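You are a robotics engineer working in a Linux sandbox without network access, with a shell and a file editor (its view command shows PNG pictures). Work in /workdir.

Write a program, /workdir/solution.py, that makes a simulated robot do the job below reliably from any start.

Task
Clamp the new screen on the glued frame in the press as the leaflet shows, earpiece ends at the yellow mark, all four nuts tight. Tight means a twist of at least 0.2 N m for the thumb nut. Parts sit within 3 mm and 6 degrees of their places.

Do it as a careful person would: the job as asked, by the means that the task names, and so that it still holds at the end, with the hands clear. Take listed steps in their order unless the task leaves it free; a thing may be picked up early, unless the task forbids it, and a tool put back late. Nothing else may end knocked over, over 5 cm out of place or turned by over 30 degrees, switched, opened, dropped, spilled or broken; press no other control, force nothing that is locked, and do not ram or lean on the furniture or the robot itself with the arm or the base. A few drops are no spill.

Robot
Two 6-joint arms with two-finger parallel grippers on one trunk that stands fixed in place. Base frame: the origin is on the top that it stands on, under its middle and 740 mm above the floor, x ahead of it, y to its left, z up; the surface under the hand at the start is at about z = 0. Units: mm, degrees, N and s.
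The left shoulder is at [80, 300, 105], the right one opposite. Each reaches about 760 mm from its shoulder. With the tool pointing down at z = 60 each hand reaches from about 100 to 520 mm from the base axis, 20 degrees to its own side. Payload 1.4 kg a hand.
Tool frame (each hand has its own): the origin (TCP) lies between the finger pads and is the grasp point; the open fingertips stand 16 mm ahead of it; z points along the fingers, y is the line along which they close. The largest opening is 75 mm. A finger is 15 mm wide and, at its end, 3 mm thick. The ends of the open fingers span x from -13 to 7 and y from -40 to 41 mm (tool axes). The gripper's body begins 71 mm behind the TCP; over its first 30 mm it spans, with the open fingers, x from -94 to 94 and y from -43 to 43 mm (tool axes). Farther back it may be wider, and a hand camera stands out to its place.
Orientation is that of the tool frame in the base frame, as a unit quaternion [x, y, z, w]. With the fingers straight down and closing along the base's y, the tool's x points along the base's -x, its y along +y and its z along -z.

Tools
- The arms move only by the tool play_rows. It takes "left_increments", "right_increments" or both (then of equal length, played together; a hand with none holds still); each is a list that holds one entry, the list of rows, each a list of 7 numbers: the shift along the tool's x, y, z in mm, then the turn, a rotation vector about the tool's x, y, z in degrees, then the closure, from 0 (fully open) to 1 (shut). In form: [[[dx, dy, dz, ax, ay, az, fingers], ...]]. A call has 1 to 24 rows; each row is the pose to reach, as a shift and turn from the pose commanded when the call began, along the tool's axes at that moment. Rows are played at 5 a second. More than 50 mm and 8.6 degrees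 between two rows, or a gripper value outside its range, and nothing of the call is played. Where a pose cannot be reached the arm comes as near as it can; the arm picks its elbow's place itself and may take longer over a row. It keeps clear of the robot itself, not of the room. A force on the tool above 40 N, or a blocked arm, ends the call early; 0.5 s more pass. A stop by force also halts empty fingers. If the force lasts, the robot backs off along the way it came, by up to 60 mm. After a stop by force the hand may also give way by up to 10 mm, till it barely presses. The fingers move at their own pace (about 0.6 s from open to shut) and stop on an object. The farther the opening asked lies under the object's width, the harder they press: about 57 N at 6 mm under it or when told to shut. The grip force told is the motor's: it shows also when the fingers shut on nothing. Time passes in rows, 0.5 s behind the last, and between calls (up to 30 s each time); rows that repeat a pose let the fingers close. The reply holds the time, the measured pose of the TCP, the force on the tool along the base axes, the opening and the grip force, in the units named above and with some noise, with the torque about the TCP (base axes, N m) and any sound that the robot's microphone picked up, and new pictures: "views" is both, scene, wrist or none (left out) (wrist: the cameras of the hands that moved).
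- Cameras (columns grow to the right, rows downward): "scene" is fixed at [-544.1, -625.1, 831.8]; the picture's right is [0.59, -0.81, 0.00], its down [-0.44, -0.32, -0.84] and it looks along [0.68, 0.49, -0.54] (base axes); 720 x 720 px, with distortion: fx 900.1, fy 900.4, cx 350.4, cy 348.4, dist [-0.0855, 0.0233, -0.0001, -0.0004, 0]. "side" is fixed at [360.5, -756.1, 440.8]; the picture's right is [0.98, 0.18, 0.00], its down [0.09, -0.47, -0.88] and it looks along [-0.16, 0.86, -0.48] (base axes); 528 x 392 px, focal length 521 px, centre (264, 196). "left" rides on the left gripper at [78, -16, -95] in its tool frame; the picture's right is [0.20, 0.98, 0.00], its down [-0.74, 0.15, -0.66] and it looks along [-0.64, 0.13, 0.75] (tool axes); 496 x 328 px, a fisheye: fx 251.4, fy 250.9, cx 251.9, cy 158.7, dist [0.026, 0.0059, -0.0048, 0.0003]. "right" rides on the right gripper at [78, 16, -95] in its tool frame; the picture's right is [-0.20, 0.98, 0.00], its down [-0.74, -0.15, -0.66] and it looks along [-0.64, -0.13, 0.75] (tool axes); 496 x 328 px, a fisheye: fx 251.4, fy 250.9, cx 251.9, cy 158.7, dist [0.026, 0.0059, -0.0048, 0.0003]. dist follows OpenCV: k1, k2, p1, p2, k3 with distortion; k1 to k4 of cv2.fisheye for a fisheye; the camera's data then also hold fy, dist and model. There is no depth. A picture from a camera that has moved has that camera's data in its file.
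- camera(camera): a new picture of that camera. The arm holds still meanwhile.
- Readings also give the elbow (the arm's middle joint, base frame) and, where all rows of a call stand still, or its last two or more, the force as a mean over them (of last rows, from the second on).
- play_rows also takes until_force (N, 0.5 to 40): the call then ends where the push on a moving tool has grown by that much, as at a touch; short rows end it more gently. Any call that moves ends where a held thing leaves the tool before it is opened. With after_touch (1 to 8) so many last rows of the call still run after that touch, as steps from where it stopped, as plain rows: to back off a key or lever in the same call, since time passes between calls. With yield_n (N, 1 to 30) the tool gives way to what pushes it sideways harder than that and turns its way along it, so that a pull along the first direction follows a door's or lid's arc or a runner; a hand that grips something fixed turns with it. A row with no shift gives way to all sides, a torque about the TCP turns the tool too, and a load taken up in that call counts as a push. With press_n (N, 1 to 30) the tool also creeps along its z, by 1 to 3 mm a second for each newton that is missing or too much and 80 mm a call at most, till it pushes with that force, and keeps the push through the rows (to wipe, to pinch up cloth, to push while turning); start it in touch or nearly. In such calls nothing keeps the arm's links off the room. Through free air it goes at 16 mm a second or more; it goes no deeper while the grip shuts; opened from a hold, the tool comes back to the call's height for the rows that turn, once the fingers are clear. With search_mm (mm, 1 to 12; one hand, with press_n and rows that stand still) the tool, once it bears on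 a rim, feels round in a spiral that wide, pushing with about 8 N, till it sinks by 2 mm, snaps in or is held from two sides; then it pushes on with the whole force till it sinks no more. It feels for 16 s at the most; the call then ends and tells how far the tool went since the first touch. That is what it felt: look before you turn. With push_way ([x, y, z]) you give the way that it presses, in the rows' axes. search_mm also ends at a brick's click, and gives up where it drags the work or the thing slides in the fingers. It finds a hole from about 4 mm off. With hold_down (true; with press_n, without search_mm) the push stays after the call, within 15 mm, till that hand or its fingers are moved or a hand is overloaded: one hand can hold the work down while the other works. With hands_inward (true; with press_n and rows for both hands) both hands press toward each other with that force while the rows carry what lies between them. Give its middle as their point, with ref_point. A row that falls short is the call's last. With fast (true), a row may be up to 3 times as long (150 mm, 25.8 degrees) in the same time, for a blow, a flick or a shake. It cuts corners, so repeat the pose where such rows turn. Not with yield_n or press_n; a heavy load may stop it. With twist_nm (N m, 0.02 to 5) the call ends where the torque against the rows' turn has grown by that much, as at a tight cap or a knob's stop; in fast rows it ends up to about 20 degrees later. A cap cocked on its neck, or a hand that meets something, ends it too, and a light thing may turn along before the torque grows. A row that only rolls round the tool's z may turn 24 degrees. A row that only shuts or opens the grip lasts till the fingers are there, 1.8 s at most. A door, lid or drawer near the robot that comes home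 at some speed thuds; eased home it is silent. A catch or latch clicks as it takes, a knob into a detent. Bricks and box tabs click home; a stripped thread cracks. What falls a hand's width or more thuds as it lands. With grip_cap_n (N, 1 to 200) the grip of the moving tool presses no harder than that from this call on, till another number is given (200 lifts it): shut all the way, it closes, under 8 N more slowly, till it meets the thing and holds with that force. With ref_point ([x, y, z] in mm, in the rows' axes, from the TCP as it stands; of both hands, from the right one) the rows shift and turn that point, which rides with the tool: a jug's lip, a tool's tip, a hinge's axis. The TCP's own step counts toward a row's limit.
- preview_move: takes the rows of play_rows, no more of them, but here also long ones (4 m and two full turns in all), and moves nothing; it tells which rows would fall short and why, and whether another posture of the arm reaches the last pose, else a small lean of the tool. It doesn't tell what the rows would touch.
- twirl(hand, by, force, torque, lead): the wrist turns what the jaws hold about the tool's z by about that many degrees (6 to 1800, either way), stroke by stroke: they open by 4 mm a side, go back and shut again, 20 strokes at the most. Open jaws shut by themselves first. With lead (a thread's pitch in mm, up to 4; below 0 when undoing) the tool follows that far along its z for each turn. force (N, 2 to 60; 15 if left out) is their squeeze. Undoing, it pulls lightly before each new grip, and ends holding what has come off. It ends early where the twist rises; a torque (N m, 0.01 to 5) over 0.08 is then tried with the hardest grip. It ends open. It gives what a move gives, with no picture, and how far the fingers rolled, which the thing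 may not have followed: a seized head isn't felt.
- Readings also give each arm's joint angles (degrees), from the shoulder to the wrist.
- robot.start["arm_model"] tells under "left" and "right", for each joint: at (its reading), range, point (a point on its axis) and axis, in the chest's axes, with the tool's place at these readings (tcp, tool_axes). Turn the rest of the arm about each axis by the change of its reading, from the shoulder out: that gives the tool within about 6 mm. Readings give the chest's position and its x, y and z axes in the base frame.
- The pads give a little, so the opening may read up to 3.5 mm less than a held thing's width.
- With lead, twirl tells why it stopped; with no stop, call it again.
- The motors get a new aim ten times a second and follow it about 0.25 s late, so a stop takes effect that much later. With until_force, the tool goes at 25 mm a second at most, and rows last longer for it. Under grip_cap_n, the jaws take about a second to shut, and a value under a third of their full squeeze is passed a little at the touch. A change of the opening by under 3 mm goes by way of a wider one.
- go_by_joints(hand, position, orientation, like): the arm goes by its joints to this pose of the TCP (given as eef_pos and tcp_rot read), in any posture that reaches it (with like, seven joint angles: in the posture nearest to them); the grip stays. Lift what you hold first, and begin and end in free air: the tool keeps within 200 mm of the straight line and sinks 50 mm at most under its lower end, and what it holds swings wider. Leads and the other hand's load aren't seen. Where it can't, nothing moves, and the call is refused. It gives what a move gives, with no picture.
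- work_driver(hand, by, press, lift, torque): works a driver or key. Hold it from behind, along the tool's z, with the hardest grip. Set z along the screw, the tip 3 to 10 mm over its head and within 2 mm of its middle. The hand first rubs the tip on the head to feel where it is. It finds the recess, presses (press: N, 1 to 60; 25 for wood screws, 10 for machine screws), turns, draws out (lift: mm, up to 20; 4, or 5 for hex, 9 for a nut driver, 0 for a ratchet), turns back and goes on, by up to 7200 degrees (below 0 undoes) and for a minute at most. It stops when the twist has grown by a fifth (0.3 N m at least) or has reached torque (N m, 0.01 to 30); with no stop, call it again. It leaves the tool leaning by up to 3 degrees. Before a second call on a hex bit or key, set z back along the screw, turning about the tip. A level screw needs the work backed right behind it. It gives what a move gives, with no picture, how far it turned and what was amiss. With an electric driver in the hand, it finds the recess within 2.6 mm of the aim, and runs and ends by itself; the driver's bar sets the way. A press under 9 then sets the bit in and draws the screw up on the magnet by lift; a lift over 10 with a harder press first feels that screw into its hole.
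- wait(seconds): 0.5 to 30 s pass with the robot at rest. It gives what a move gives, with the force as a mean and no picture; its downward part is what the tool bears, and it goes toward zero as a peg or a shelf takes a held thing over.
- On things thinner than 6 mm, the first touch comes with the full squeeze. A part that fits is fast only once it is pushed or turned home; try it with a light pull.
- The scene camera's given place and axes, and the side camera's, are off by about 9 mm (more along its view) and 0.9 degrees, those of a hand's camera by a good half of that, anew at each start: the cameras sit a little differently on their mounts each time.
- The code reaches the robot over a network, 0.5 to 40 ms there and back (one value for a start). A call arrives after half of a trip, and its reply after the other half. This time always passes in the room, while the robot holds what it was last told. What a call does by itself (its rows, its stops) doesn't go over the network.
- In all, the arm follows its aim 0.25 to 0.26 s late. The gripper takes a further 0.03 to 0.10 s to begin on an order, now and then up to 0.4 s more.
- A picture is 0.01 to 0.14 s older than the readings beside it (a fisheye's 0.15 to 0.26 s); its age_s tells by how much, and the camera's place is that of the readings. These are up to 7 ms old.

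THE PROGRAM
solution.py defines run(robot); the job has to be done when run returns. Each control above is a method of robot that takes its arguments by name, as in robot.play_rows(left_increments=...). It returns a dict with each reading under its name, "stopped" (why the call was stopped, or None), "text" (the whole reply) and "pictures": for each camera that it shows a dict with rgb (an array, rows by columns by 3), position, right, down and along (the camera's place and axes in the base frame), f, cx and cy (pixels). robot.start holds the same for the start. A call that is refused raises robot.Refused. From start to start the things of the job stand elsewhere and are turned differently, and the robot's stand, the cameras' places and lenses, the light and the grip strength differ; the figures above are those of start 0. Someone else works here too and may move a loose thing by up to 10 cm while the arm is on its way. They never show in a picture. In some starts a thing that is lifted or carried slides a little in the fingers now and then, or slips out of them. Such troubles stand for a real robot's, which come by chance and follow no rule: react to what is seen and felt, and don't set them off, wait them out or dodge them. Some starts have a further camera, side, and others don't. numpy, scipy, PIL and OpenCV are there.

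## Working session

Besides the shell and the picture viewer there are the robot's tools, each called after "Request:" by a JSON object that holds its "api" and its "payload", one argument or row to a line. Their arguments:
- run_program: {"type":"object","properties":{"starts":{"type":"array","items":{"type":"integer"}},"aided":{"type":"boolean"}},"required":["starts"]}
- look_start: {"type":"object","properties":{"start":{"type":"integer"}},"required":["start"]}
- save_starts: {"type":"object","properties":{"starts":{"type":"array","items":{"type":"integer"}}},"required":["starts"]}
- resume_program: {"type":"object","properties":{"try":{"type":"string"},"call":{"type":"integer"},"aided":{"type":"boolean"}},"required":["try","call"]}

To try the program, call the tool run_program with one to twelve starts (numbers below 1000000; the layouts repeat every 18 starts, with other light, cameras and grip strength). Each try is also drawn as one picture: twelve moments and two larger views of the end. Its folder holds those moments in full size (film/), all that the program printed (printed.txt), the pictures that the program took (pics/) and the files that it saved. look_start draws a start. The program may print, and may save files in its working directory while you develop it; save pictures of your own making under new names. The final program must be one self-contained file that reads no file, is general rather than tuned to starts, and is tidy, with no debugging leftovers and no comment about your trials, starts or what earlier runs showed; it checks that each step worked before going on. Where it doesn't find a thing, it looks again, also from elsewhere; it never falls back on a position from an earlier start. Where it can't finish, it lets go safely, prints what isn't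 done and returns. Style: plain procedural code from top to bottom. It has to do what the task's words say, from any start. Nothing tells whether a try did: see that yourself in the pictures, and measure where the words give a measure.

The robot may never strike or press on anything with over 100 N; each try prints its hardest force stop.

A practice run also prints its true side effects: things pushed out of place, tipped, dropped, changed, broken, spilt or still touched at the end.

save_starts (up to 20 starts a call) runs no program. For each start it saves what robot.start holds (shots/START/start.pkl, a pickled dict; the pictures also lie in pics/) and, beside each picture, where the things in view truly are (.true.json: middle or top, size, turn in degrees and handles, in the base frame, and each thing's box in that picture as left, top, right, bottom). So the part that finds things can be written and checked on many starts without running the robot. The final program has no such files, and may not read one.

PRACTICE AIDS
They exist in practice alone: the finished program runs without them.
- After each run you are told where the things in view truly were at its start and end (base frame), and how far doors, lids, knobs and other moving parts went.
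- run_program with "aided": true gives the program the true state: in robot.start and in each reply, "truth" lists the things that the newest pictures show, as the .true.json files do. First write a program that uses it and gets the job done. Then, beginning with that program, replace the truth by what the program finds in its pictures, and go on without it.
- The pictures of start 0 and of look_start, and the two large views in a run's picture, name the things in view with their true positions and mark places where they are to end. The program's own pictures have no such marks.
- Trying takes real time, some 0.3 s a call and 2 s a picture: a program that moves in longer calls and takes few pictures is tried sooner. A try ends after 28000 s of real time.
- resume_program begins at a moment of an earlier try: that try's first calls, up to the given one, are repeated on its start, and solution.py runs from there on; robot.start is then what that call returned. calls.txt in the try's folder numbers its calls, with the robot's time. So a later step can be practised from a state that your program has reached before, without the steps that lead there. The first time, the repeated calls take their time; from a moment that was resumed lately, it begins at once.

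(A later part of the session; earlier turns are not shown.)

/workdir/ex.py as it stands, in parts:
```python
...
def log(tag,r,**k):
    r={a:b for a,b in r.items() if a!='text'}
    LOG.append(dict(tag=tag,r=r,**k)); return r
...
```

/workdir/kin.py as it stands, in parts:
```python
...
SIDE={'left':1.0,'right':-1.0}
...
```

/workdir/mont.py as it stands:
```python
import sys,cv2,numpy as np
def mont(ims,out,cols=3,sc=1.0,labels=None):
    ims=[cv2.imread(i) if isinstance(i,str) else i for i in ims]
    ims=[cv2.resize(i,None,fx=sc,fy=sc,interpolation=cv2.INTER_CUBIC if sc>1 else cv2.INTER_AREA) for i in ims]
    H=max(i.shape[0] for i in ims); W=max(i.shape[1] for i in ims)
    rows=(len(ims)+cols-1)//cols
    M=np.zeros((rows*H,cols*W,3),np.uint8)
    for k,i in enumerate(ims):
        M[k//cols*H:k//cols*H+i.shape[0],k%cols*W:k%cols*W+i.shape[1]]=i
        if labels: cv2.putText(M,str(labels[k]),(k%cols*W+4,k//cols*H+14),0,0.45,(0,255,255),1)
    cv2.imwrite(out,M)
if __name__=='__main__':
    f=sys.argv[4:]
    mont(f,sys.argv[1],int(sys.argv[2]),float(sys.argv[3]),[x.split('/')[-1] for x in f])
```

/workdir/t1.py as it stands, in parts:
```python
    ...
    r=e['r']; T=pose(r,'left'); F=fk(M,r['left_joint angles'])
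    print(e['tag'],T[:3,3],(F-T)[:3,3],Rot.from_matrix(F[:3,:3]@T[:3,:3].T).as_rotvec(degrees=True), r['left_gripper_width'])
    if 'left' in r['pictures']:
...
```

Request:
{"api": "run_program", "payload": {
  "starts": [0,7,16,3],
  "aided": true
}}

```text
start 0: the program ran to its end; ended at 101 s after 83 calls; force stops 0; side effects: none; picture: runs/004_start0/film.png
truly, at the start (base frame, mm): bed pad middle [480.0, 305.0, 18.0], turned -90.0 degrees; glued frame middle [390.0, 305.0, 19.0], turned -90.0 degrees; new screen middle [300.0, 305.0, 17.0], turned -90.0 degrees; pressure plate middle [478.0, -115.0, 14.0], turned -90.0 degrees; stop peg middle [337.0, -28.0, 25.0], turned -160.0 degrees; stop peg middle [351.0, -147.0, 25.0], turned -113.0 degrees; stop peg middle [208.0, 7.0, 17.0], turned 147.0 degrees; stop peg middle [517.0, -210.0, 25.0], turned 161.0 degrees; stop peg middle [178.0, -93.0, 17.0], turned 60.0 degrees; stop peg middle [263.0, -126.0, 25.0], turned 108.0 degrees; clamp bar middle [280.0, 395.0, 13.0], turned -88.0 degrees; clamp bar middle [307.0, 456.0, 13.0], turned 80.0 degrees; nylon spacer middle [480.0, -235.0, 13.0], turned -45.0 degrees; nylon spacer middle [273.0, -289.0, 5.0], turned 43.0 degrees; nylon spacer middle [269.0, -231.0, 13.0], turned -145.0 degrees; nylon spacer middle [398.0, -288.0, 8.0], turned -1.0 degrees
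truly, at the end (base frame, mm): bed pad middle [480.0, 305.0, 18.0], turned -90.0 degrees; glued frame middle [390.0, 305.0, 19.0], turned -90.0 degrees; new screen middle [300.0, 305.0, 17.0], turned -90.0 degrees; pressure plate middle [478.0, -115.0, 14.0], turned -90.0 degrees; stop peg middle [337.0, -28.0, 25.0], turned -160.0 degrees; stop peg middle [351.0, -147.0, 25.0], turned -113.0 degrees; stop peg middle [208.0, 7.0, 17.0], turned 147.0 degrees; stop peg middle [517.0, -210.0, 25.0], turned 161.0 degrees; stop peg middle [178.0, -93.0, 17.0], turned 60.0 degrees; stop peg middle [263.0, -126.0, 25.0], turned 108.0 degrees; clamp bar middle [280.0, 395.0, 13.0], turned -88.0 degrees; clamp bar middle [307.0, 456.0, 13.0], turned 80.0 degrees; nylon spacer middle [480.0, -235.0, 13.0], turned -45.0 degrees; nylon spacer middle [273.0, -289.0, 5.0], turned 43.0 degrees; nylon spacer middle [269.0, -231.0, 13.0], turned -145.0 degrees; nylon spacer middle [398.0, -288.0, 8.0], turned -1.0 degrees
[390. 105.  22.]
left 0 1 [ 2.2 -1.6 -0.5] [-0.1, -0.9, -0.3]
left 0 2 [ 2.5 -0.4 -0.4] [-0.3, 0.3, -1.1]
left 0 4 [ 3.2  0.6 -0.5] [-0.9, 0.2, -1.4]
left 0 8 [6.4 0.5 0.6] [-0.4, 0.5, -0.7]
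left 0 7 [6.4 0.3 0.6] [-0.6, -0.4, -0.6]
left 0 6 [6.3 0.1 0.7] [-0.8, 0.3, -0.1]
left 0 4 [5.9 0.  0.2] [0.7, -0.3, 0.7]
left 0 0 [ 2.5  0.3 -1.3] [0.6, -1.3, 0.2]
left 1 1 [ 1.3  1.9 -1.4] [0.4, -0.5, 0.4]
left 1 2 [ 1.3  2.  -1.4] [1.4, 0.1, 0.3]
left 1 4 [ 0.8  3.2 -1.4] [0.4, -0.9, 0.9]
left 1 8 [ 0.7  7.1 -0.9] [1.1, -0.4, 0.0]
left 1 7 [ 0.7  7.1 -1. ] [1.0, -1.0, -0.1]
left 1 6 [ 0.5  6.6 -1. ] [-0.9, 0.5, 0.3]
left 1 4 [ 0.   5.9 -1. ] [1.0, 0.0, 0.3]
left 1 0 [-1.1  2.4 -1.2] [0.2, 0.3, -0.1]
left 2 1 [-1.1  2.4 -0.9] [-1.0, 0.9, -0.2]
left 2 2 [-0.7  2.2 -0.3] [-0.8, 1.2, -0.4]
left 2 4 [-0.4  1.7  2.2] [0.2, -0.2, -0.5]
left 2 8 [0.1 1.9 6.4] [-1.3, 1.1, -0.7]
left 2 7 [0.3 2.  6.3] [-0.4, 0.7, 0.3]
left 2 6 [0.3 1.7 6.3] [-0.4, -0.6, 0.6]
left 2 4 [0.8 1.6 6.1] [1.1, 0.0, 0.2]
left 2 0 [1.3 1.3 2.7] [1.7, -0.7, 0.1]
right 0 1 [ 1.3  3.2 -0.8] [0.5, 1.0, 1.0]
right 0 2 [ 1.7  2.5 -1.1] [0.2, 0.3, -1.0]
right 0 4 [ 2.   1.8 -0.7] [-0.1, 0.2, -0.3]
right 0 8 [ 3.7  0.8 -0.3] [-0.5, -0.1, -1.1]
right 0 7 [ 3.8  0.8 -0.2] [-1.7, -0.9, -0.5]
right 0 6 [ 3.8  0.9 -0.2] [-0.9, -0.9, 0.4]
right 0 4 [3.4 1.6 0. ] [0.8, 0.3, 0.9]
right 0 0 [ 1.2  1.1 -1.2] [1.8, 0.5, 0.8]
right 1 1 [ 1.1  1.1 -1.2] [0.7, 0.7, 0.4]
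right 1 2 [ 0.4  1.8 -1.1] [0.4, 0.0, 0.0]
right 1 4 [ 0.2  2.6 -1.1] [1.3, 0.2, 0.2]
right 1 8 [-1.9  6.9 -1.2] [-0.3, 0.0, -1.4]
right 1 7 [-1.8  6.7 -1.1] [0.2, -0.6, 0.3]
right 1 6 [-1.8  6.7 -1.1] [-0.2, 0.2, -0.7]
right 1 4 [-1.2  5.5 -1.2] [-0.1, -0.8, 0.8]
right 1 0 [-1.6  3.1 -0.8] [1.5, -0.9, -0.1]
right 2 1 [-1.4  1.9 -0.6] [1.2, 0.0, 0.8]
right 2 2 [-1.6  2.  -0.6] [-0.8, -0.3, -0.4]
right 2 4 [-1.8  1.4 -0.4] [0.1, 1.0, -0.6]
right 2 8 [-2.2  1.   3.3] [-1.0, 1.1, -0.4]
right 2 7 [-2.   1.2  3.2] [0.7, 0.5, 0.0]
right 2 6 [-1.8  1.3  3.2] [-0.5, -0.2, -0.6]
right 2 4 [-1.2  1.6  3. ] [-0.4, 0.2, -0.4]
right 2 0 [-0.2  2.2  0.4] [0.6, 0.3, 0.8]

start 7: the program ran to its end; ended at 95 s after 83 calls; force stops 0; side effects: none; picture: runs/004_start7/film.png
truly, at the start (base frame, mm): bed pad middle [480.0, 255.0, 18.0], turned -90.0 degrees; glued frame middle [390.0, 255.0, 19.0], turned -90.0 degrees; new screen middle [300.0, 255.0, 17.0], turned -90.0 degrees; pressure plate middle [478.0, -165.0, 14.0], turned -90.0 degrees; stop peg middle [513.0, -412.0, 17.0], turned 99.0 degrees; stop peg middle [461.0, -255.0, 25.0], turned -133.0 degrees; stop peg middle [464.0, -326.0, 25.0], turned 133.0 degrees; stop peg middle [570.0, -246.0, 17.0], turned 56.0 degrees; stop peg middle [389.0, -293.0, 26.0], turned -24.0 degrees; stop peg middle [295.0, -288.0, 25.0], turned -89.0 degrees; clamp bar middle [434.0, 368.0, 13.0], turned 94.0 degrees; clamp bar middle [194.0, 263.0, 5.0], turned 147.0 degrees; nylon spacer middle [211.0, 113.0, 5.0], turned -124.0 degrees; nylon spacer middle [248.0, -293.0, 9.0], turned 12.0 degrees; nylon spacer middle [515.0, 24.0, 13.0], turned -33.0 degrees; nylon spacer middle [487.0, -292.0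, 13.0], turned 3.0 degrees
truly, at the end (base frame, mm): bed pad middle [480.0, 255.0, 18.0], turned -90.0 degrees; glued frame middle [390.0, 255.0, 19.0], turned -90.0 degrees; new screen middle [300.0, 255.0, 17.0], turned -90.0 degrees; pressure plate middle [478.0, -165.0, 14.0], turned -90.0 degrees; stop peg middle [513.0, -412.0, 17.0], turned 99.0 degrees; stop peg middle [461.0, -255.0, 25.0], turned -133.0 degrees; stop peg middle [464.0, -326.0, 25.0], turned 133.0 degrees; stop peg middle [570.0, -246.0, 17.0], turned 56.0 degrees; stop peg middle [389.0, -293.0, 26.0], turned -24.0 degrees; stop peg middle [295.0, -288.0, 25.0], turned -89.0 degrees; clamp bar middle [434.0, 368.0, 13.0], turned 94.0 degrees; clamp bar middle [194.0, 263.0, 5.0], turned 147.0 degrees; nylon spacer middle [211.0, 113.0, 5.0], turned -124.0 degrees; nylon spacer middle [248.0, -293.0, 9.0], turned 12.0 degrees; nylon spacer middle [515.0, 24.0, 13.0], turned -33.0 degrees; nylon spacer middle [487.0, -292.0, 13.0], turned 3.0 degrees
[390.  55.  22.]
left 0 1 [ 0.9 -0.2 -0.3] [0.6, -0.3, -0.5]
left 0 2 [ 1.1  0.2 -0.3] [1.2, -1.2, 0.7]
left 0 4 [ 1.7  1.  -0.8] [-0.3, -0.6, 0.1]
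left 0 8 [5.4 1.3 0.2] [0.5, -0.9, 0.7]
left 0 7 [5.3 1.2 0.3] [-0.6, -0.7, 0.1]
left 0 6 [5.3 1.2 0.3] [0.4, -0.3, -0.2]
left 0 4 [5.6 0.8 0.3] [0.1, -0.6, 0.3]
left 0 0 [ 1.7  1.2 -1.8] [0.8, -0.7, 0.4]
left 1 1 [ 1.6  1.4 -1.8] [1.2, -0.9, 0.3]
left 1 2 [ 1.6  2.1 -0.9] [0.4, 0.1, 0.3]
left 1 4 [ 0.7  3.4 -1.4] [0.9, -0.1, 0.1]
left 1 8 [ 1.2  6.9 -0.8] [-0.5, -1.2, 0.2]
left 1 7 [ 1.1  6.9 -0.8] [0.6, -0.4, -0.1]
left 1 6 [ 0.8  6.6 -0.5] [0.3, -0.4, 0.3]
left 1 4 [ 0.4  5.4 -0.8] [0.4, -0.4, 0.2]
left 1 0 [-0.9  2.4 -0.8] [-0.2, 0.8, 0.1]
left 2 1 [-1.   2.6 -0.8] [-0.7, 0.2, -0.6]
left 2 2 [0.  2.2 0.4] [-1.5, 1.4, -1.8]
left 2 4 [-0.1  2.4  1.7] [-0.3, 0.1, -0.4]
left 2 8 [-0.2  2.2  5.8] [0.3, 0.9, 0.1]
left 2 7 [0.  2.1 5.7] [-1.5, -0.2, -0.8]
left 2 6 [-0.3  1.8  5.8] [-1.3, 0.0, -0.4]
left 2 4 [1.  1.3 5.1] [0.6, 0.1, -0.1]
left 2 0 [0.7 1.1 1.2] [0.5, 0.2, -0.2]
right 0 1 [ 3.5  3.6 -1.1] [1.3, 0.8, -0.9]
right 0 2 [ 3.9  2.6 -1. ] [0.0, 1.2, 0.7]
right 0 4 [ 3.9  2.5 -1. ] [-1.0, 0.8, -0.5]
right 0 8 [ 5.3  1.3 -1.2] [-2.1, -0.3, -0.7]
right 0 7 [ 5.7  1.4 -0.7] [-1.6, -0.1, 0.8]
right 0 6 [ 5.5  1.4 -0.7] [-0.4, -0.8, -0.4]
right 0 4 [ 5.1  1.6 -0.5] [0.5, 0.3, 0.3]
right 0 0 [ 2.5  1.2 -1. ] [1.0, -0.5, -1.1]
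right 1 1 [ 1.2  1.4 -1.2] [0.9, -0.4, 0.3]
right 1 2 [ 1.2  1.4 -1.2] [0.9, -0.2, 0.5]
right 1 4 [ 0.8  2.8 -1. ] [-0.1, 0.9, 0.3]
right 1 8 [-0.6  6.1 -0.9] [-0.6, -0.9, -0.3]
right 1 7 [-0.6  6.2 -0.9] [0.0, -0.4, -0.1]
right 1 6 [-0.5  6.1 -0.9] [0.2, -0.8, -0.4]
right 1 4 [-0.3  4.9 -0.7] [-0.7, 0.7, 0.1]
right 1 0 [ 0.7  2.7 -1.3] [1.2, -0.2, 0.2]
right 2 1 [ 0.6  2.6 -1.2] [0.9, 1.3, 0.2]
right 2 2 [ 0.5  2.5 -1.2] [0.1, 0.4, 0.1]
right 2 4 [-1.   2.  -0.6] [-0.8, -0.4, -1.3]
right 2 8 [-1.9  1.5  3.3] [0.9, 1.0, -0.5]
right 2 7 [-1.5  1.5  3.1] [0.9, 0.8, -1.0]
right 2 6 [-1.5  1.5  3.1] [0.0, 0.5, 0.0]
right 2 4 [-1.4  1.6  3.1] [0.7, -0.5, 0.8]
right 2 0 [0. 2. 0.] [0.6, 1.3, 1.6]

start 16: the program ran to its end; ended at 100 s after 83 calls; force stops 0; side effects: none; picture: runs/004_start16/film.png
truly, at the start (base frame, mm): bed pad middle [480.0, 155.0, 18.0], turned -90.0 degrees; glued frame middle [390.0, 155.0, 19.0], turned -90.0 degrees; new screen middle [300.0, 155.0, 17.0], turned -90.0 degrees; pressure plate middle [478.0, -265.0, 14.0], turned -90.0 degrees; stop peg middle [442.0, -504.0, 17.0], turned 158.0 degrees; stop peg middle [549.0, -339.0, 17.0], turned 55.0 degrees; stop peg middle [347.0, -209.0, 25.0], turned 0.0 degrees; stop peg middle [398.0, -437.0, 17.0], turned 80.0 degrees; stop peg middle [495.0, -159.0, 25.0], turned -39.0 degrees; stop peg middle [206.0, -325.0, 17.0], turned 112.0 degrees; clamp bar middle [390.0, 255.0, 13.0], turned -90.0 degrees; clamp bar middle [390.0, 305.0, 13.0], turned -90.0 degrees; nylon spacer middle [508.0, -98.0, 13.0], turned 0.0 degrees; nylon spacer middle [294.0, 60.0, 13.0], turned 130.0 degrees; nylon spacer middle [306.0, -465.0, 5.0], turned 90.0 degrees;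 nylon spacer middle [511.0, -412.0, 13.0], turned 5.0 degrees
truly, at the end (base frame, mm): bed pad middle [480.0, 155.0, 18.0], turned -90.0 degrees; glued frame middle [390.0, 155.0, 19.0], turned -90.0 degrees; new screen middle [300.0, 155.0, 17.0], turned -90.0 degrees; pressure plate middle [478.0, -265.0, 14.0], turned -90.0 degrees; stop peg middle [442.0, -504.0, 17.0], turned 158.0 degrees; stop peg middle [549.0, -339.0, 17.0], turned 55.0 degrees; stop peg middle [347.0, -209.0, 25.0], turned 0.0 degrees; stop peg middle [398.0, -437.0, 17.0], turned 80.0 degrees; stop peg middle [495.0, -159.0, 25.0], turned -39.0 degrees; stop peg middle [206.0, -325.0, 17.0], turned 112.0 degrees; clamp bar middle [390.0, 255.0, 13.0], turned -90.0 degrees; clamp bar middle [390.0, 305.0, 13.0], turned -90.0 degrees; nylon spacer middle [508.0, -98.0, 13.0], turned 0.0 degrees; nylon spacer middle [294.0, 60.0, 13.0], turned 130.0 degrees; nylon spacer middle [306.0, -465.0, 5.0], turned 90.0 degrees; nylon spacer middle [511.0, -412.0, 13.0], turned 5.0 degrees
[390. -45.  22.]
left 0 1 [ 2.5 -3.1 -1.2] [0.4, 0.0, -0.2]
left 0 2 [ 2.6 -2.8 -1.3] [-0.4, 0.1, -0.7]
left 0 4 [ 3.  -2.3 -1.3] [-1.1, -0.5, -0.5]
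left 0 8 [ 5.8 -1.6  0.8] [-0.9, 0.1, -0.4]
left 0 7 [ 5.8 -1.9  0.8] [-2.2, 0.3, -1.0]
left 0 6 [ 5.8 -2.   0.8] [-0.8, 0.4, 0.1]
left 0 4 [ 5.3 -2.3  0.8] [0.7, 0.2, 0.5]
left 0 0 [ 2.2 -1.6 -0.5] [1.0, -0.5, -0.1]
left 1 1 [ 1.4 -0.5 -0.7] [0.2, -0.2, -0.4]
left 1 2 [ 1.2 -0.3 -0.6] [0.5, -0.8, 0.0]
left 1 4 [ 1.3  0.9 -0.7] [0.9, -0.5, -0.2]
left 1 8 [ 0.9  5.  -0.4] [1.2, 0.4, 1.3]
left 1 7 [ 0.8  5.1 -0.5] [1.7, -0.6, 0.4]
left 1 6 [ 0.7  4.7 -0.5] [0.7, 0.3, 0.2]
left 1 4 [ 0.5  3.7 -0.3] [0.4, -0.8, 0.1]
left 1 0 [-0.9  0.7 -0.6] [0.2, -0.4, 0.3]
left 2 1 [-1.1  0.8 -0.5] [-0.1, 0.0, 0.0]
left 2 2 [-0.8  0.3  0.9] [-0.5, -0.2, -0.9]
left 2 4 [-1.5  0.4  1.9] [-0.7, 0.4, -1.5]
left 2 8 [-1.   0.6  6.9] [-1.1, 0.6, -1.3]
left 2 7 [-0.7  0.5  6.8] [-0.6, 0.7, -0.5]
left 2 6 [-0.7  0.1  6.8] [-0.9, -0.4, 1.1]
left 2 4 [-0.1 -0.6  6.5] [0.3, -0.2, 0.3]
left 2 0 [ 0.4 -0.5  3.1] [0.5, -0.2, 1.1]
right 0 1 [ 2.3  2.5 -1.6] [-0.4, 0.8, -0.3]
right 0 2 [ 2.8  1.3 -1.7] [-0.4, -0.1, 0.2]
right 0 4 [ 3.1  0.5 -1.6] [0.1, 0.2, -0.5]
right 0 8 [6.7 0.5 0.4] [-1.0, -0.8, 0.0]
right 0 7 [6.5 0.4 0.6] [-1.0, 0.7, -1.4]
right 0 6 [6.6 0.4 0.6] [-0.5, 0.1, -0.2]
right 0 4 [6.5 0.4 0.7] [-0.3, 0.0, 0.7]
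right 0 0 [ 2.3 -0.4 -2. ] [0.6, 0.1, -0.1]
right 1 1 [ 2.2  0.1 -2. ] [1.4, 0.3, 0.6]
right 1 2 [ 1.9  0.3 -2. ] [1.0, -0.3, 0.0]
right 1 4 [ 1.4  1.2 -1.9] [0.1, -0.5, -1.0]
right 1 8 [ 0.   5.3 -1.9] [-0.7, -0.9, -0.3]
right 1 7 [ 0.5  4.9 -1.9] [-0.2, 0.4, 0.1]
right 1 6 [ 0.1  4.7 -1.9] [0.4, 0.0, -0.4]
right 1 4 [ 0.6  3.7 -1.9] [1.2, 0.7, 0.3]
right 1 0 [ 1.2  1.  -1.1] [1.2, 0.4, -0.1]
right 2 1 [ 0.8  1.1 -1.1] [0.9, 0.4, 0.0]
right 2 2 [ 0.2  0.7 -0.4] [0.6, 0.1, 0.2]
right 2 4 [-1.  -0.1 -0.2] [-0.9, -0.4, -0.6]
right 2 8 [-0.5  0.   4.3] [0.4, 2.1, -0.4]
right 2 7 [-0.2 -0.1  4.2] [-0.1, 0.6, -0.3]
right 2 6 [-0.1  0.4  4.1] [0.8, 0.6, 0.6]
right 2 4 [0.2 0.1 3.3] [0.7, 1.0, 0.9]
right 2 0 [ 0.7 -0.4  0.9] [0.7, 0.1, 0.1]

start 3: the program ran to its end; ended at 98 s after 83 calls; force stops 0; side effects: none; picture: runs/004_start3/film.png
truly, at the start (base frame, mm): bed pad middle [430.0, 305.0, 18.0], turned -90.0 degrees; glued frame middle [340.0, 305.0, 19.0], turned -90.0 degrees; new screen middle [250.0, 305.0, 17.0], turned -90.0 degrees; pressure plate middle [448.0, -279.0, 14.0], turned -51.0 degrees; stop peg middle [218.0, 46.0, 25.0], turned -4.0 degrees; stop peg middle [332.0, -176.0, 25.0], turned 25.0 degrees; stop peg middle [431.0, -99.0, 25.0], turned 107.0 degrees; stop peg middle [438.0, -15.0, 25.0], turned 109.0 degrees; stop peg middle [129.0, -104.0, 17.0], turned 173.0 degrees; stop peg middle [221.0, -84.0, 25.0], turned -97.0 degrees; clamp bar middle [340.0, 405.0, 13.0], turned -90.0 degrees; clamp bar middle [340.0, 455.0, 13.0], turned -90.0 degrees; nylon spacer middle [235.0, -146.0, 13.0], turned -69.0 degrees; nylon spacer middle [452.0, 38.0, 13.0], turned -26.0 degrees; nylon spacer middle [342.0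, -302.0, 5.0], turned 120.0 degrees; nylon spacer middle [540.0, -194.0, 5.0], turned -162.0 degrees
truly, at the end (base frame, mm): bed pad middle [430.0, 305.0, 18.0], turned -90.0 degrees; glued frame middle [340.0, 305.0, 19.0], turned -90.0 degrees; new screen middle [250.0, 305.0, 17.0], turned -90.0 degrees; pressure plate middle [448.0, -279.0, 14.0], turned -51.0 degrees; stop peg middle [218.0, 46.0, 25.0], turned -4.0 degrees; stop peg middle [332.0, -176.0, 25.0], turned 25.0 degrees; stop peg middle [431.0, -99.0, 25.0], turned 107.0 degrees; stop peg middle [438.0, -15.0, 25.0], turned 109.0 degrees; stop peg middle [129.0, -104.0, 17.0], turned 173.0 degrees; stop peg middle [221.0, -84.0, 25.0], turned -97.0 degrees; clamp bar middle [340.0, 405.0, 13.0], turned -90.0 degrees; clamp bar middle [340.0, 455.0, 13.0], turned -90.0 degrees; nylon spacer middle [235.0, -146.0, 13.0], turned -69.0 degrees; nylon spacer middle [452.0, 38.0, 13.0], turned -26.0 degrees; nylon spacer middle [342.0, -302.0, 5.0], turned 120.0 degrees; nylon spacer middle [540.0, -194.0, 5.0], turned -162.0 degrees
[340. 105.  22.]
left 0 1 [ 3.9 -0.4 -0.8] [0.6, -0.5, 0.3]
left 0 2 [ 3.9 -0.4 -0.8] [0.1, -1.0, -0.2]
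left 0 4 [ 4.3  0.7 -0.7] [-0.1, 0.2, -0.3]
left 0 8 [6.6 1.7 0.3] [-1.6, 0.3, -0.7]
left 0 7 [6.6 1.6 0.4] [-0.4, -0.3, -0.2]
left 0 6 [6.6 1.5 0.4] [1.2, 1.2, -0.1]
left 0 4 [6.5 1.2 0.3] [1.1, -0.7, 0.3]
left 0 0 [ 2.4  1.5 -1.3] [2.4, 0.0, 1.5]
left 1 1 [ 2.5  1.6 -1.4] [1.0, -1.1, 0.5]
left 1 2 [ 2.2  2.7 -1.1] [1.1, 0.1, 0.1]
left 1 4 [ 2.2  3.3 -1.1] [0.8, -0.7, 0.5]
left 1 8 [ 0.9  7.1 -1.2] [1.0, 0.4, 0.1]
left 1 7 [ 0.8  7.  -1.2] [0.4, -0.4, 1.0]
left 1 6 [ 0.8  6.8 -1.2] [0.3, -0.2, 0.4]
left 1 4 [ 0.5  6.  -1. ] [0.0, -0.5, 0.2]
left 1 0 [-0.8  2.9 -1.2] [-0.3, 0.9, -1.3]
left 2 1 [-0.6  2.8 -0.9] [-0.8, 0.8, 0.0]
left 2 2 [0.2 2.6 0.8] [-0.5, 0.7, -0.5]
left 2 4 [-0.3  2.3  1.7] [-0.8, 0.2, -0.4]
left 2 8 [-0.2  1.5  7.1] [-0.2, 0.9, -0.7]
left 2 7 [0.1 1.4 7. ] [-0.3, 0.8, -0.1]
left 2 6 [0.3 1.6 7. ] [-0.2, -0.7, 0.4]
left 2 4 [0.8 1.1 6.5] [-0.2, -0.2, 0.0]
left 2 0 [1.2 1.  3.9] [1.1, 0.2, 1.4]
right 0 1 [ 4.1  0.6 -1.3] [1.1, 1.4, 0.1]
right 0 2 [ 4.3  0.  -1.2] [0.8, 0.6, -0.4]
right 0 4 [ 4.  -0.8 -1. ] [-1.1, 0.0, -0.2]
right 0 8 [ 6.3 -1.4 -0.4] [-1.9, -0.8, -0.9]
right 0 7 [ 6.3 -1.1 -0.6] [-0.1, -0.5, -0.7]
right 0 6 [ 6.2 -1.1 -0.6] [-0.8, 0.1, -1.0]
right 0 4 [ 6.  -0.4 -0.6] [0.3, -0.2, 0.1]
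right 0 0 [ 3.9 -1.  -0.7] [0.9, -0.1, 1.4]
right 1 1 [ 2.8 -0.2 -0.6] [-0.1, -0.5, -0.1]
right 1 2 [ 2.2  0.4 -1. ] [-0.1, 0.4, -0.3]
right 1 4 [ 1.4  2.1 -0.9] [0.6, -0.4, 0.2]
right 1 8 [ 0.2  5.1 -1. ] [-0.4, 0.7, -1.0]
right 1 7 [ 0.   5.6 -0.9] [-0.6, 0.4, -0.2]
right 1 6 [ 0.2  5.3 -0.9] [-0.1, 0.0, 0.0]
right 1 4 [ 0.4  4.2 -0.6] [0.3, 0.5, 0.4]
right 1 0 [ 2.2  1.  -0.9] [0.3, 1.2, 0.3]
right 2 1 [ 2.2  0.6 -0.8] [-0.2, 0.5, -0.4]
right 2 2 [ 1.2  0.6 -0.5] [0.6, 0.7, -0.5]
right 2 4 [-0.6 -0.8  0.1] [-0.4, 0.4, -0.5]
right 2 8 [ 0.  -0.6  3.8] [0.2, -0.3, -0.4]
right 2 7 [0.  0.  3.8] [0.6, -0.2, -0.9]
right 2 6 [ 0.2 -0.5  3.8] [0.3, 1.4, 0.1]
right 2 4 [ 0.5 -0.5  3.8] [2.1, 1.6, 0.3]
right 2 0 [ 0.4 -0.4  0.6] [0.6, 0.3, 0.9]
```

```bash
cd /workdir; ls -l --time-style=full-iso runs/*/log.pkl; cat runs/004*/printed.txt | cut -c1-200 | head -70
```

```text
-rw-r--r-- 1 agent agent  9572525 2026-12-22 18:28:31.984234723 +0000 runs/003_start0/log.pkl
-rw-r--r-- 1 agent agent 19088787 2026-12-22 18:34:01.888248637 +0000 runs/004_start0/log.pkl
-rw-r--r-- 1 agent agent 19088787 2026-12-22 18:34:08.104248900 +0000 runs/004_start16/log.pkl
-rw-r--r-- 1 agent agent 19088787 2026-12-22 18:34:06.304248824 +0000 runs/004_start3/log.pkl
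-rw-r--r-- 1 agent agent 19088787 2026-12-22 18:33:59.244248526 +0000 runs/004_start7/log.pkl
[390. 105.  22.]
left 0 1 [ 2.2 -1.6 -0.5] [-0.1, -0.9, -0.3]
left 0 2 [ 2.5 -0.4 -0.4] [-0.3, 0.3, -1.1]
left 0 4 [ 3.2  0.6 -0.5] [-0.9, 0.2, -1.4]
left 0 8 [6.4 0.5 0.6] [-0.4, 0.5, -0.7]
left 0 7 [6.4 0.3 0.6] [-0.6, -0.4, -0.6]
left 0 6 [6.3 0.1 0.7] [-0.8, 0.3, -0.1]
left 0 4 [5.9 0.  0.2] [0.7, -0.3, 0.7]
left 0 0 [ 2.5  0.3 -1.3] [0.6, -1.3, 0.2]
left 1 1 [ 1.3  1.9 -1.4] [0.4, -0.5, 0.4]
left 1 2 [ 1.3  2.  -1.4] [1.4, 0.1, 0.3]
left 1 4 [ 0.8  3.2 -1.4] [0.4, -0.9, 0.9]
left 1 8 [ 0.7  7.1 -0.9] [1.1, -0.4, 0.0]
left 1 7 [ 0.7  7.1 -1. ] [1.0, -1.0, -0.1]
left 1 6 [ 0.5  6.6 -1. ] [-0.9, 0.5, 0.3]
left 1 4 [ 0.   5.9 -1. ] [1.0, 0.0, 0.3]
left 1 0 [-1.1  2.4 -1.2] [0.2, 0.3, -0.1]
left 2 1 [-1.1  2.4 -0.9] [-1.0, 0.9, -0.2]
left 2 2 [-0.7  2.2 -0.3] [-0.8, 1.2, -0.4]
left 2 4 [-0.4  1.7  2.2] [0.2, -0.2, -0.5]
left 2 8 [0.1 1.9 6.4] [-1.3, 1.1, -0.7]
left 2 7 [0.3 2.  6.3] [-0.4, 0.7, 0.3]
left 2 6 [0.3 1.7 6.3] [-0.4, -0.6, 0.6]
left 2 4 [0.8 1.6 6.1] [1.1, 0.0, 0.2]
left 2 0 [1.3 1.3 2.7] [1.7, -0.7, 0.1]
right 0 1 [ 1.3  3.2 -0.8] [0.5, 1.0, 1.0]
right 0 2 [ 1.7  2.5 -1.1] [0.2, 0.3, -1.0]
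right 0 4 [ 2.   1.8 -0.7] [-0.1, 0.2, -0.3]
right 0 8 [ 3.7  0.8 -0.3] [-0.5, -0.1, -1.1]
right 0 7 [ 3.8  0.8 -0.2] [-1.7, -0.9, -0.5]
right 0 6 [ 3.8  0.9 -0.2] [-0.9, -0.9, 0.4]
right 0 4 [3.4 1.6 0. ] [0.8, 0.3, 0.9]
right 0 0 [ 1.2  1.1 -1.2] [1.8, 0.5, 0.8]
right 1 1 [ 1.1  1.1 -1.2] [0.7, 0.7, 0.4]
right 1 2 [ 0.4  1.8 -1.1] [0.4, 0.0, 0.0]
right 1 4 [ 0.2  2.6 -1.1] [1.3, 0.2, 0.2]
right 1 8 [-1.9  6.9 -1.2] [-0.3, 0.0, -1.4]
right 1 7 [-1.8  6.7 -1.1] [0.2, -0.6, 0.3]
right 1 6 [-1.8  6.7 -1.1] [-0.2, 0.2, -0.7]
right 1 4 [-1.2  5.5 -1.2] [-0.1, -0.8, 0.8]
right 1 0 [-1.6  3.1 -0.8] [1.5, -0.9, -0.1]
right 2 1 [-1.4  1.9 -0.6] [1.2, 0.0, 0.8]
right 2 2 [-1.6  2.  -0.6] [-0.8, -0.3, -0.4]
right 2 4 [-1.8  1.4 -0.4] [0.1, 1.0, -0.6]
right 2 8 [-2.2  1.   3.3] [-1.0, 1.1, -0.4]
right 2 7 [-2.   1.2  3.2] [0.7, 0.5, 0.0]
right 2 6 [-1.8  1.3  3.2] [-0.5, -0.2, -0.6]
right 2 4 [-1.2  1.6  3. ] [-0.4, 0.2, -0.4]
right 2 0 [-0.2  2.2  0.4] [0.6, 0.3, 0.8]
[390. -45.  22.]
left 0 1 [ 2.5 -3.1 -1.2] [0.4, 0.0, -0.2]
left 0 2 [ 2.6 -2.8 -1.3] [-0.4, 0.1, -0.7]
left 0 4 [ 3.  -2.3 -1.3] [-1.1, -0.5, -0.5]
left 0 8 [ 5.8 -1.6  0.8] [-0.9, 0.1, -0.4]
left 0 7 [ 5.8 -1.9  0.8] [-2.2, 0.3, -1.0]
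left 0 6 [ 5.8 -2.   0.8] [-0.8, 0.4, 0.1]
left 0 4 [ 5.3 -2.3  0.8] [0.7, 0.2, 0.5]
left 0 0 [ 2.2 -1.6 -0.5] [1.0, -0.5, -0.1]
left 1 1 [ 1.4 -0.5 -0.7] [0.2, -0.2, -0.4]
left 1 2 [ 1.2 -0.3 -0.6] [0.5, -0.8, 0.0]
left 1 4 [ 1.3  0.9 -0.7] [0.9, -0.5, -0.2]
left 1 8 [ 0.9  5.  -0.4] [1.2, 0.4, 1.3]
left 1 7 [ 0.8  5.1 -0.5] [1.7, -0.6, 0.4]
left 1 6 [ 0.7  4.7 -0.5] [0.7, 0.3, 0.2]
left 1 4 [ 0.5  3.7 -0.3] [0.4, -0.8, 0.1]
left 1 0 [-0.9  0.7 -0.6] [0.2, -0.4, 0.3]
left 2 1 [-1.1  0.8 -0.5] [-0.1, 0.0, 0.0]
left 2 2 [-0.8  0.3  0.9] [-0.5, -0.2, -0.9]
left 2 4 [-1.5  0.4  1.9] [-0.7, 0.4, -1.5]
left 2 8 [-1.   0.6  6.9] [-1.1, 0.6, -1.3]
```

```bash
cd /workdir
python3 - <<'E'
from kin import *
from mont import mont
L=pickle.load(open('runs/004_start7/log.pkl','rb'))
ims=[cv2.cvtColor(p['rgb'],cv2.COLOR_RGB2BGR) for e in L if e['tag']=='press' for p in e['r']['pictures'].values()]
mont(ims[::2],'v/a.png',4,1.0)
ims=[cv2.cvtColor(p['rgb'],cv2.COLOR_RGB2BGR) for e in L if e['tag']=='fing' for p in e['r']['pictures'].values()]
mont(ims[::2]+ims[1::2],'v/b.png',4,1.0)
E
```

```text
(no output)
```

View /workdir/v/a.png

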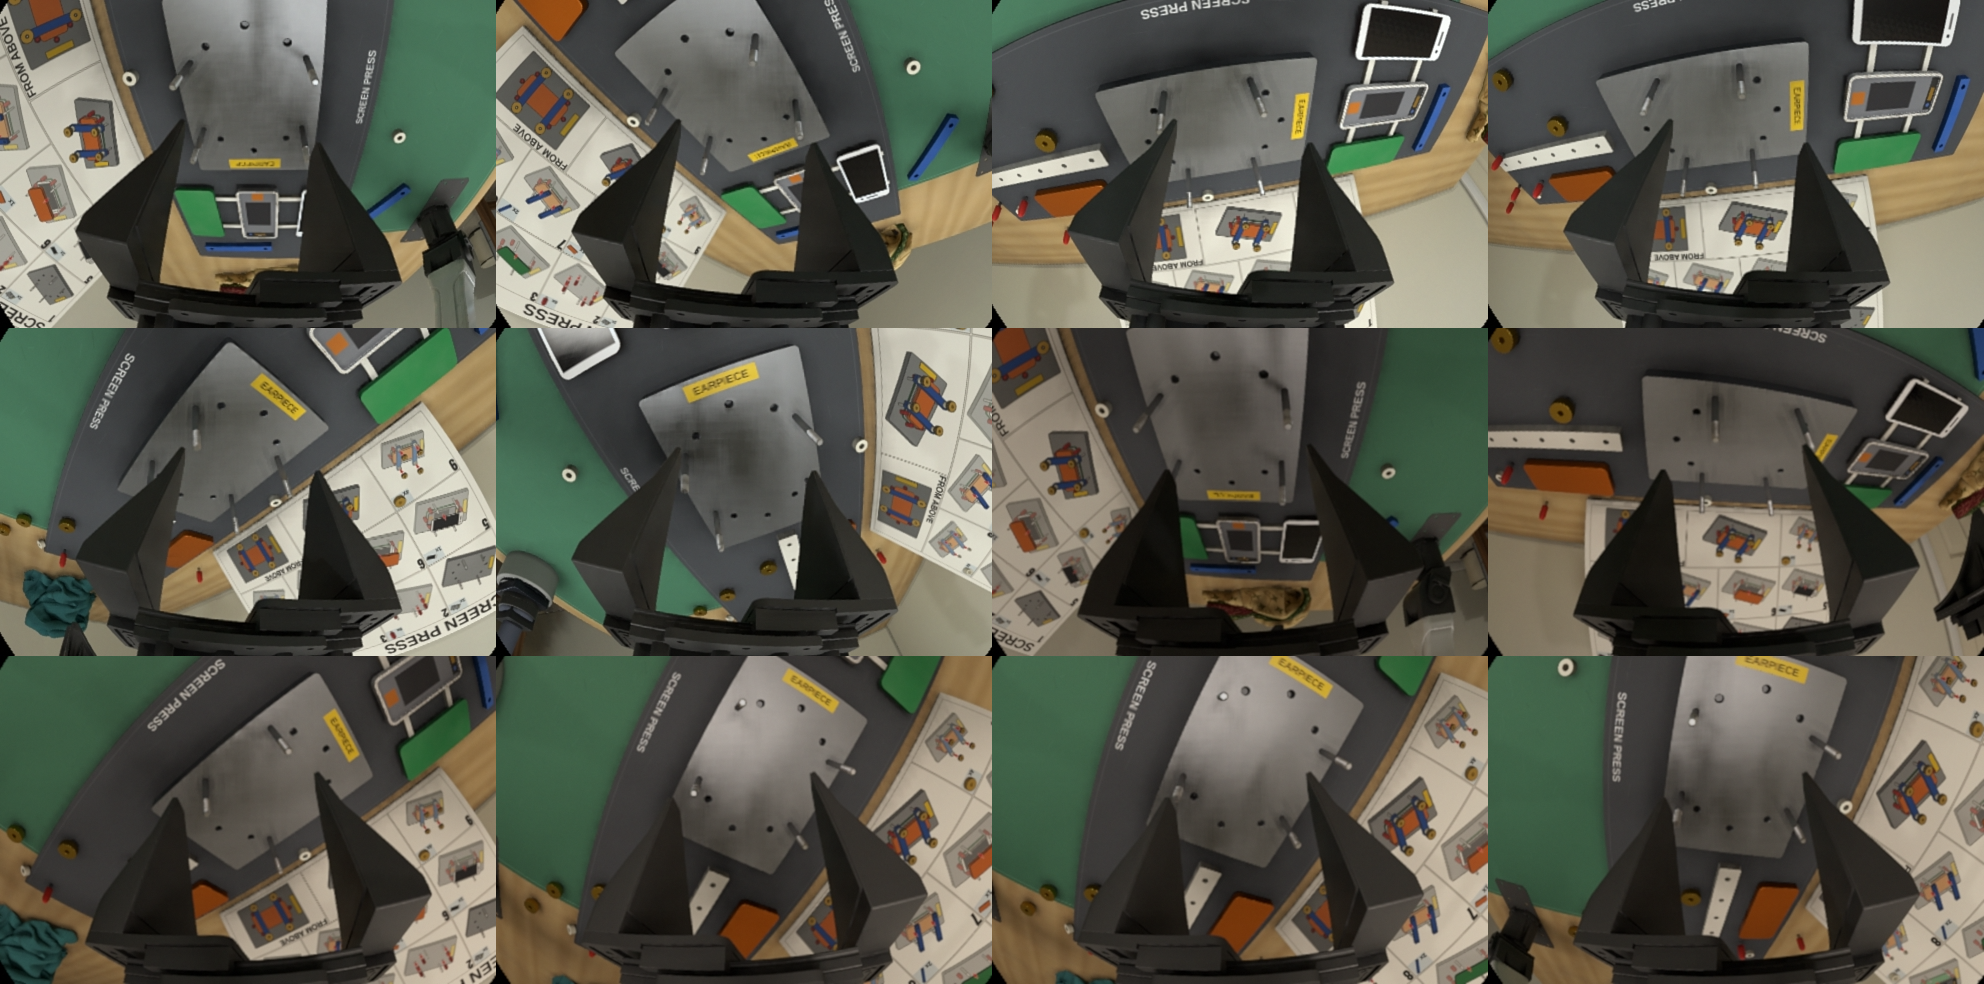

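View /workdir/v/b.png

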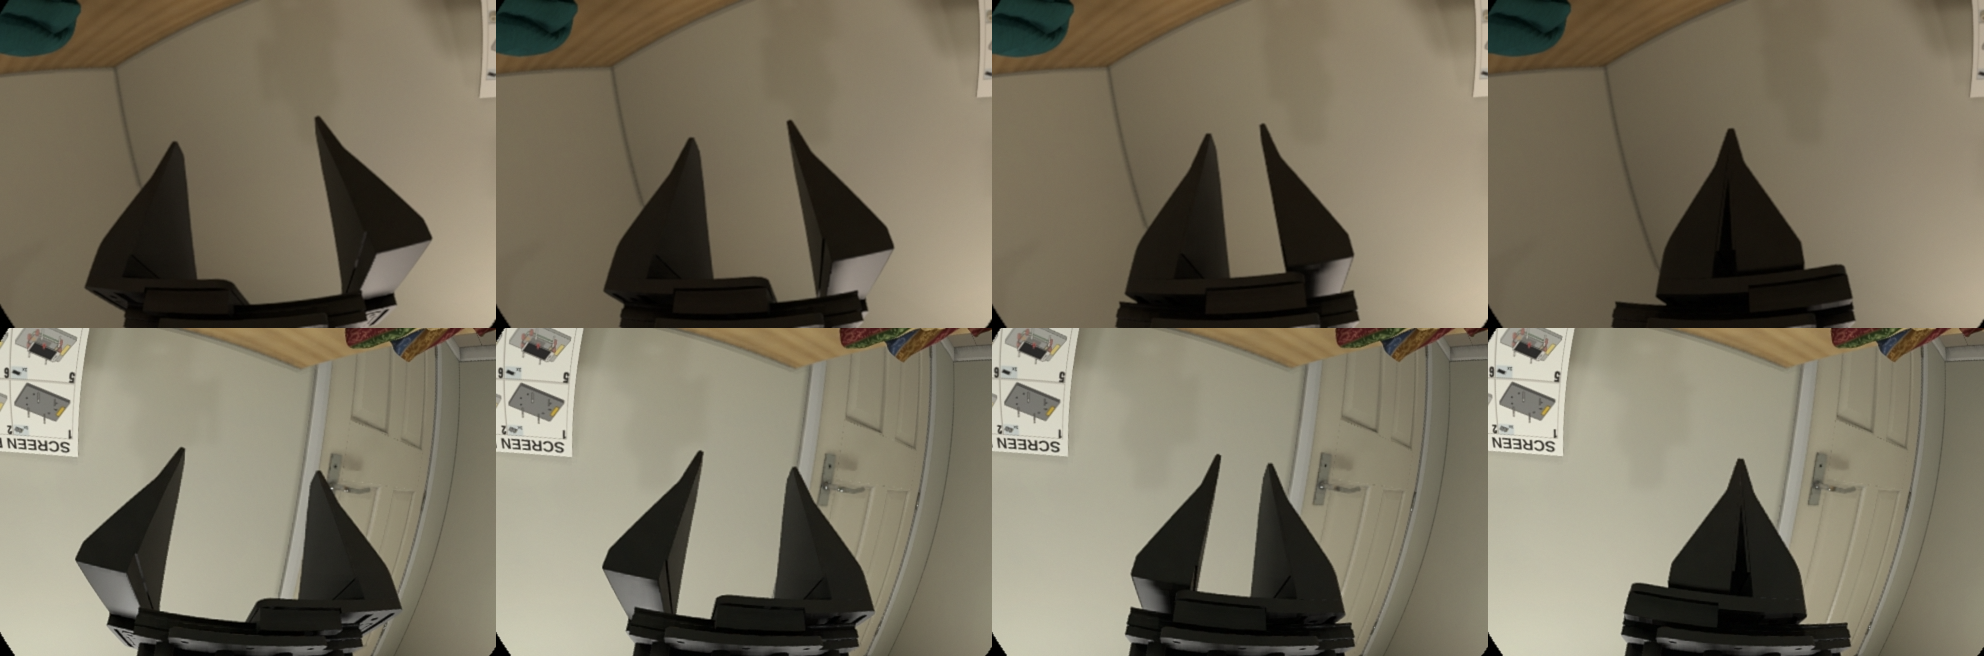

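```bash
cd /workdir; cat > t4.py <<'E'
from kin import *
from mont import mont
L=pickle.load(open('runs/004_start7/log.pkl','rb'))
ps=[p for e in L if e['tag']=='press' for p in e['r']['pictures'].values()]
ims=[cv2.cvtColor(ps[i]['rgb'],cv2.COLOR_RGB2BGR)[y:y+190,x:x+260] for i,x,y in[(0,120,0),(10,130,0),(18,130,0),(12,100,0)]]
mont(ims,'v/a.png',2,3.6)
E
python3 t4.py
```

```text
(no output)
```

View /workdir/v/a.png

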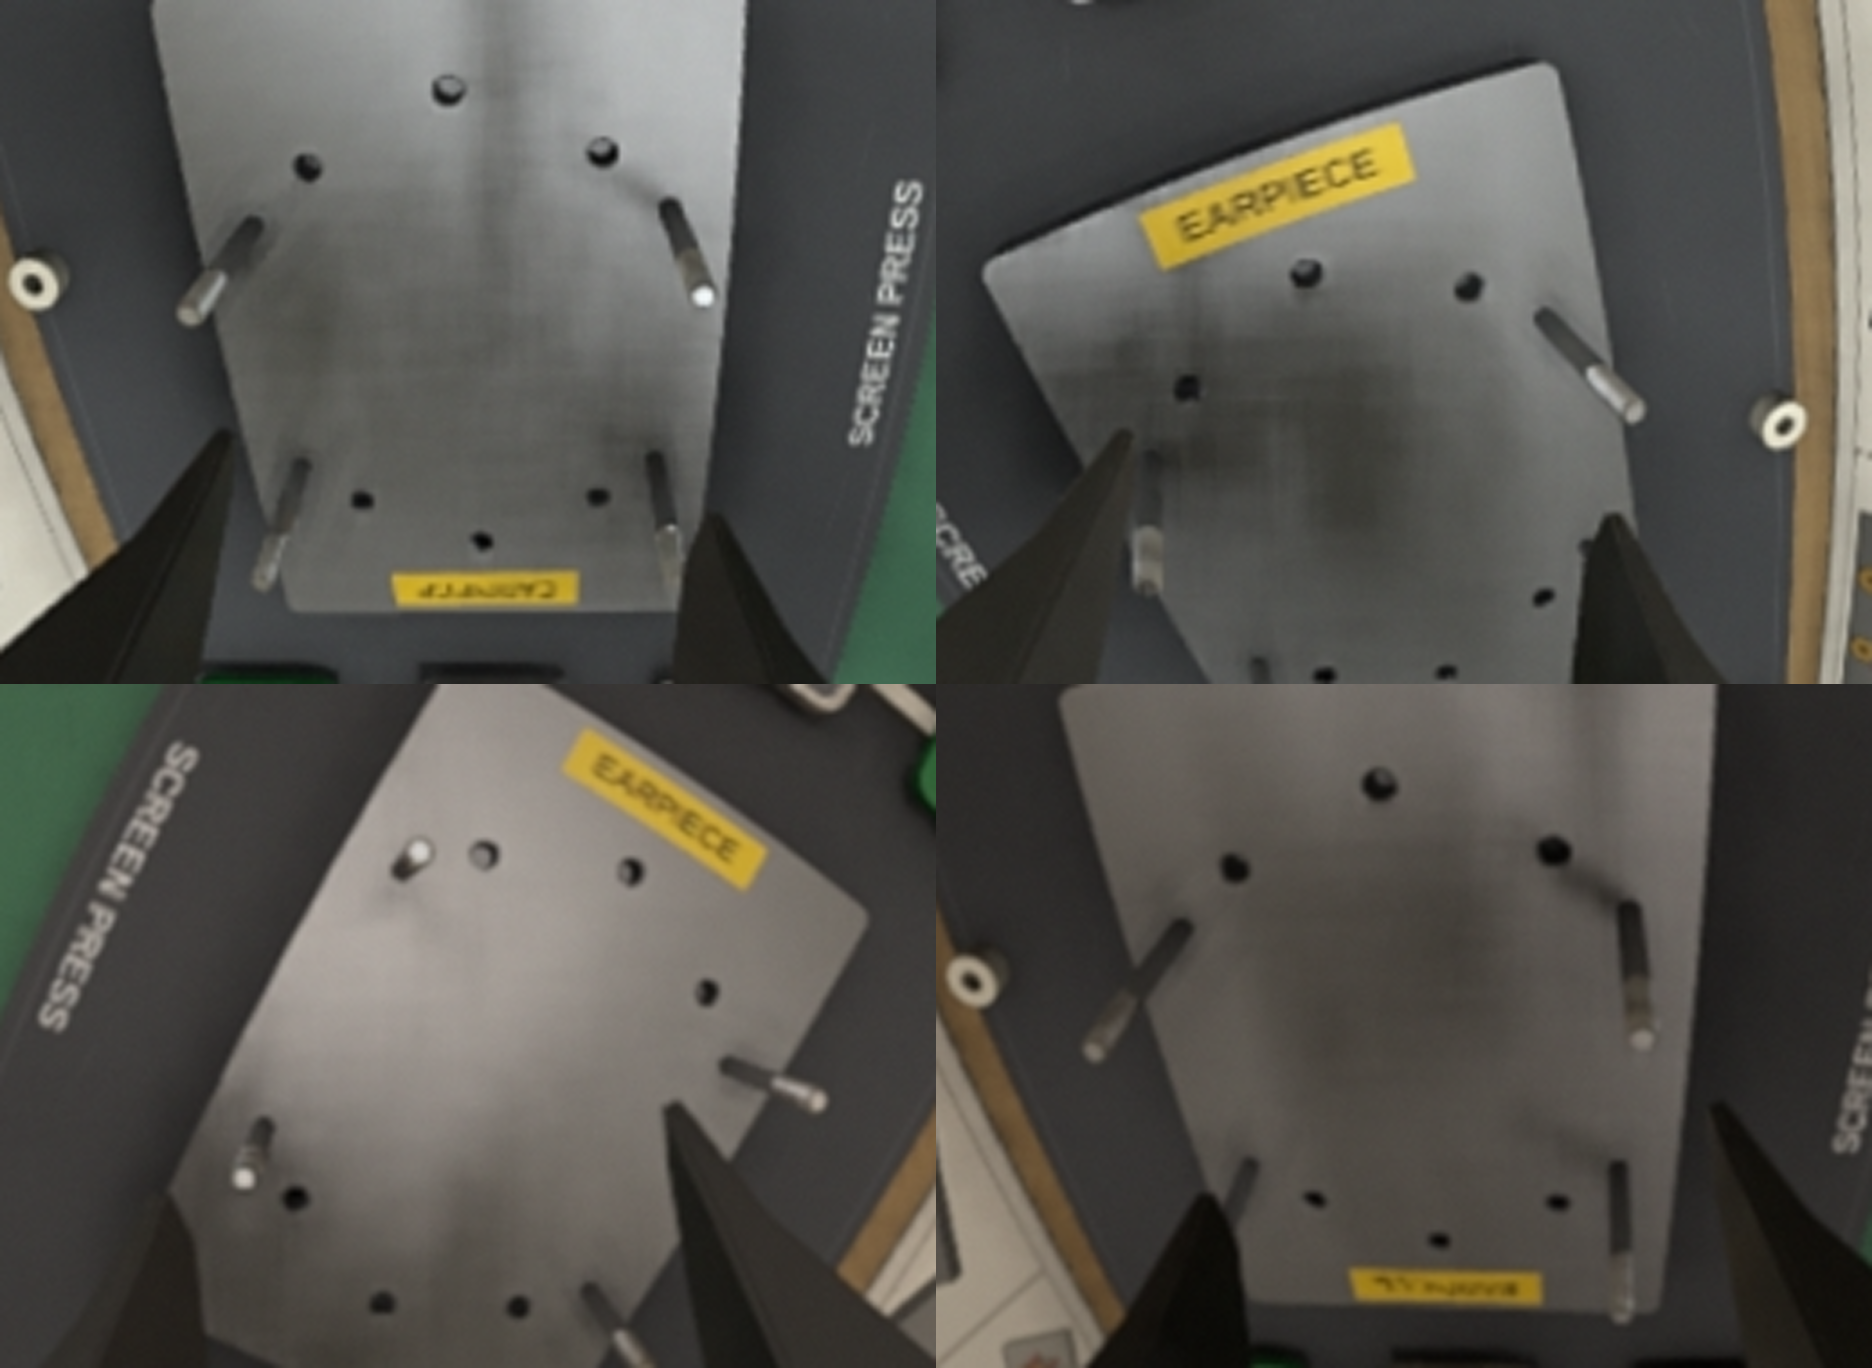

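```bash
cd /workdir; cat > t5.py <<'E'
from kin import *
from mont import mont
L=pickle.load(open('runs/004_start7/log.pkl','rb'))
ims=[]
for e in [e for e in L if e['tag']=='fing'][::2]:
  for h in SIDE:
    p=e['r']['pictures'][h]
    g=cv2.resize(p['rgb'],None,fx=4,fy=4,interpolation=cv2.INTER_CUBIC)
    v=g.max(2); m=(v<(95 if h=='left' else 70)).astype(np.uint8); m[:400]=0
    c=max(cv2.findContours(m,cv2.RETR_EXTERNAL,cv2.CHAIN_APPROX_NONE)[0],key=cv2.contourArea)
    a=cv2.approxPolyDP(c,3,True)[:,0]
    im=cv2.cvtColor((255*(g/255.)**0.5).astype(np.uint8),cv2.COLOR_RGB2BGR)
    for x,y in a:
        cv2.circle(im,(int(x),int(y)),3,(0,0,255),-1)
        if y<1190: cv2.putText(im,f'{(x-1.5)/4:.0f},{(y-1.5)/4:.0f}',(int(x)+4,int(y)),0,0.7,(0,255,255),2)
    ims.append(im[400:,250:1850])
    print(h,e['r'][h+'_gripper_width'])
mont(ims,'v/a.png',2,0.62)
E
python3 t5.py
```

```text
left 74.7
right 75.1
left 25.9
right 26.0
```

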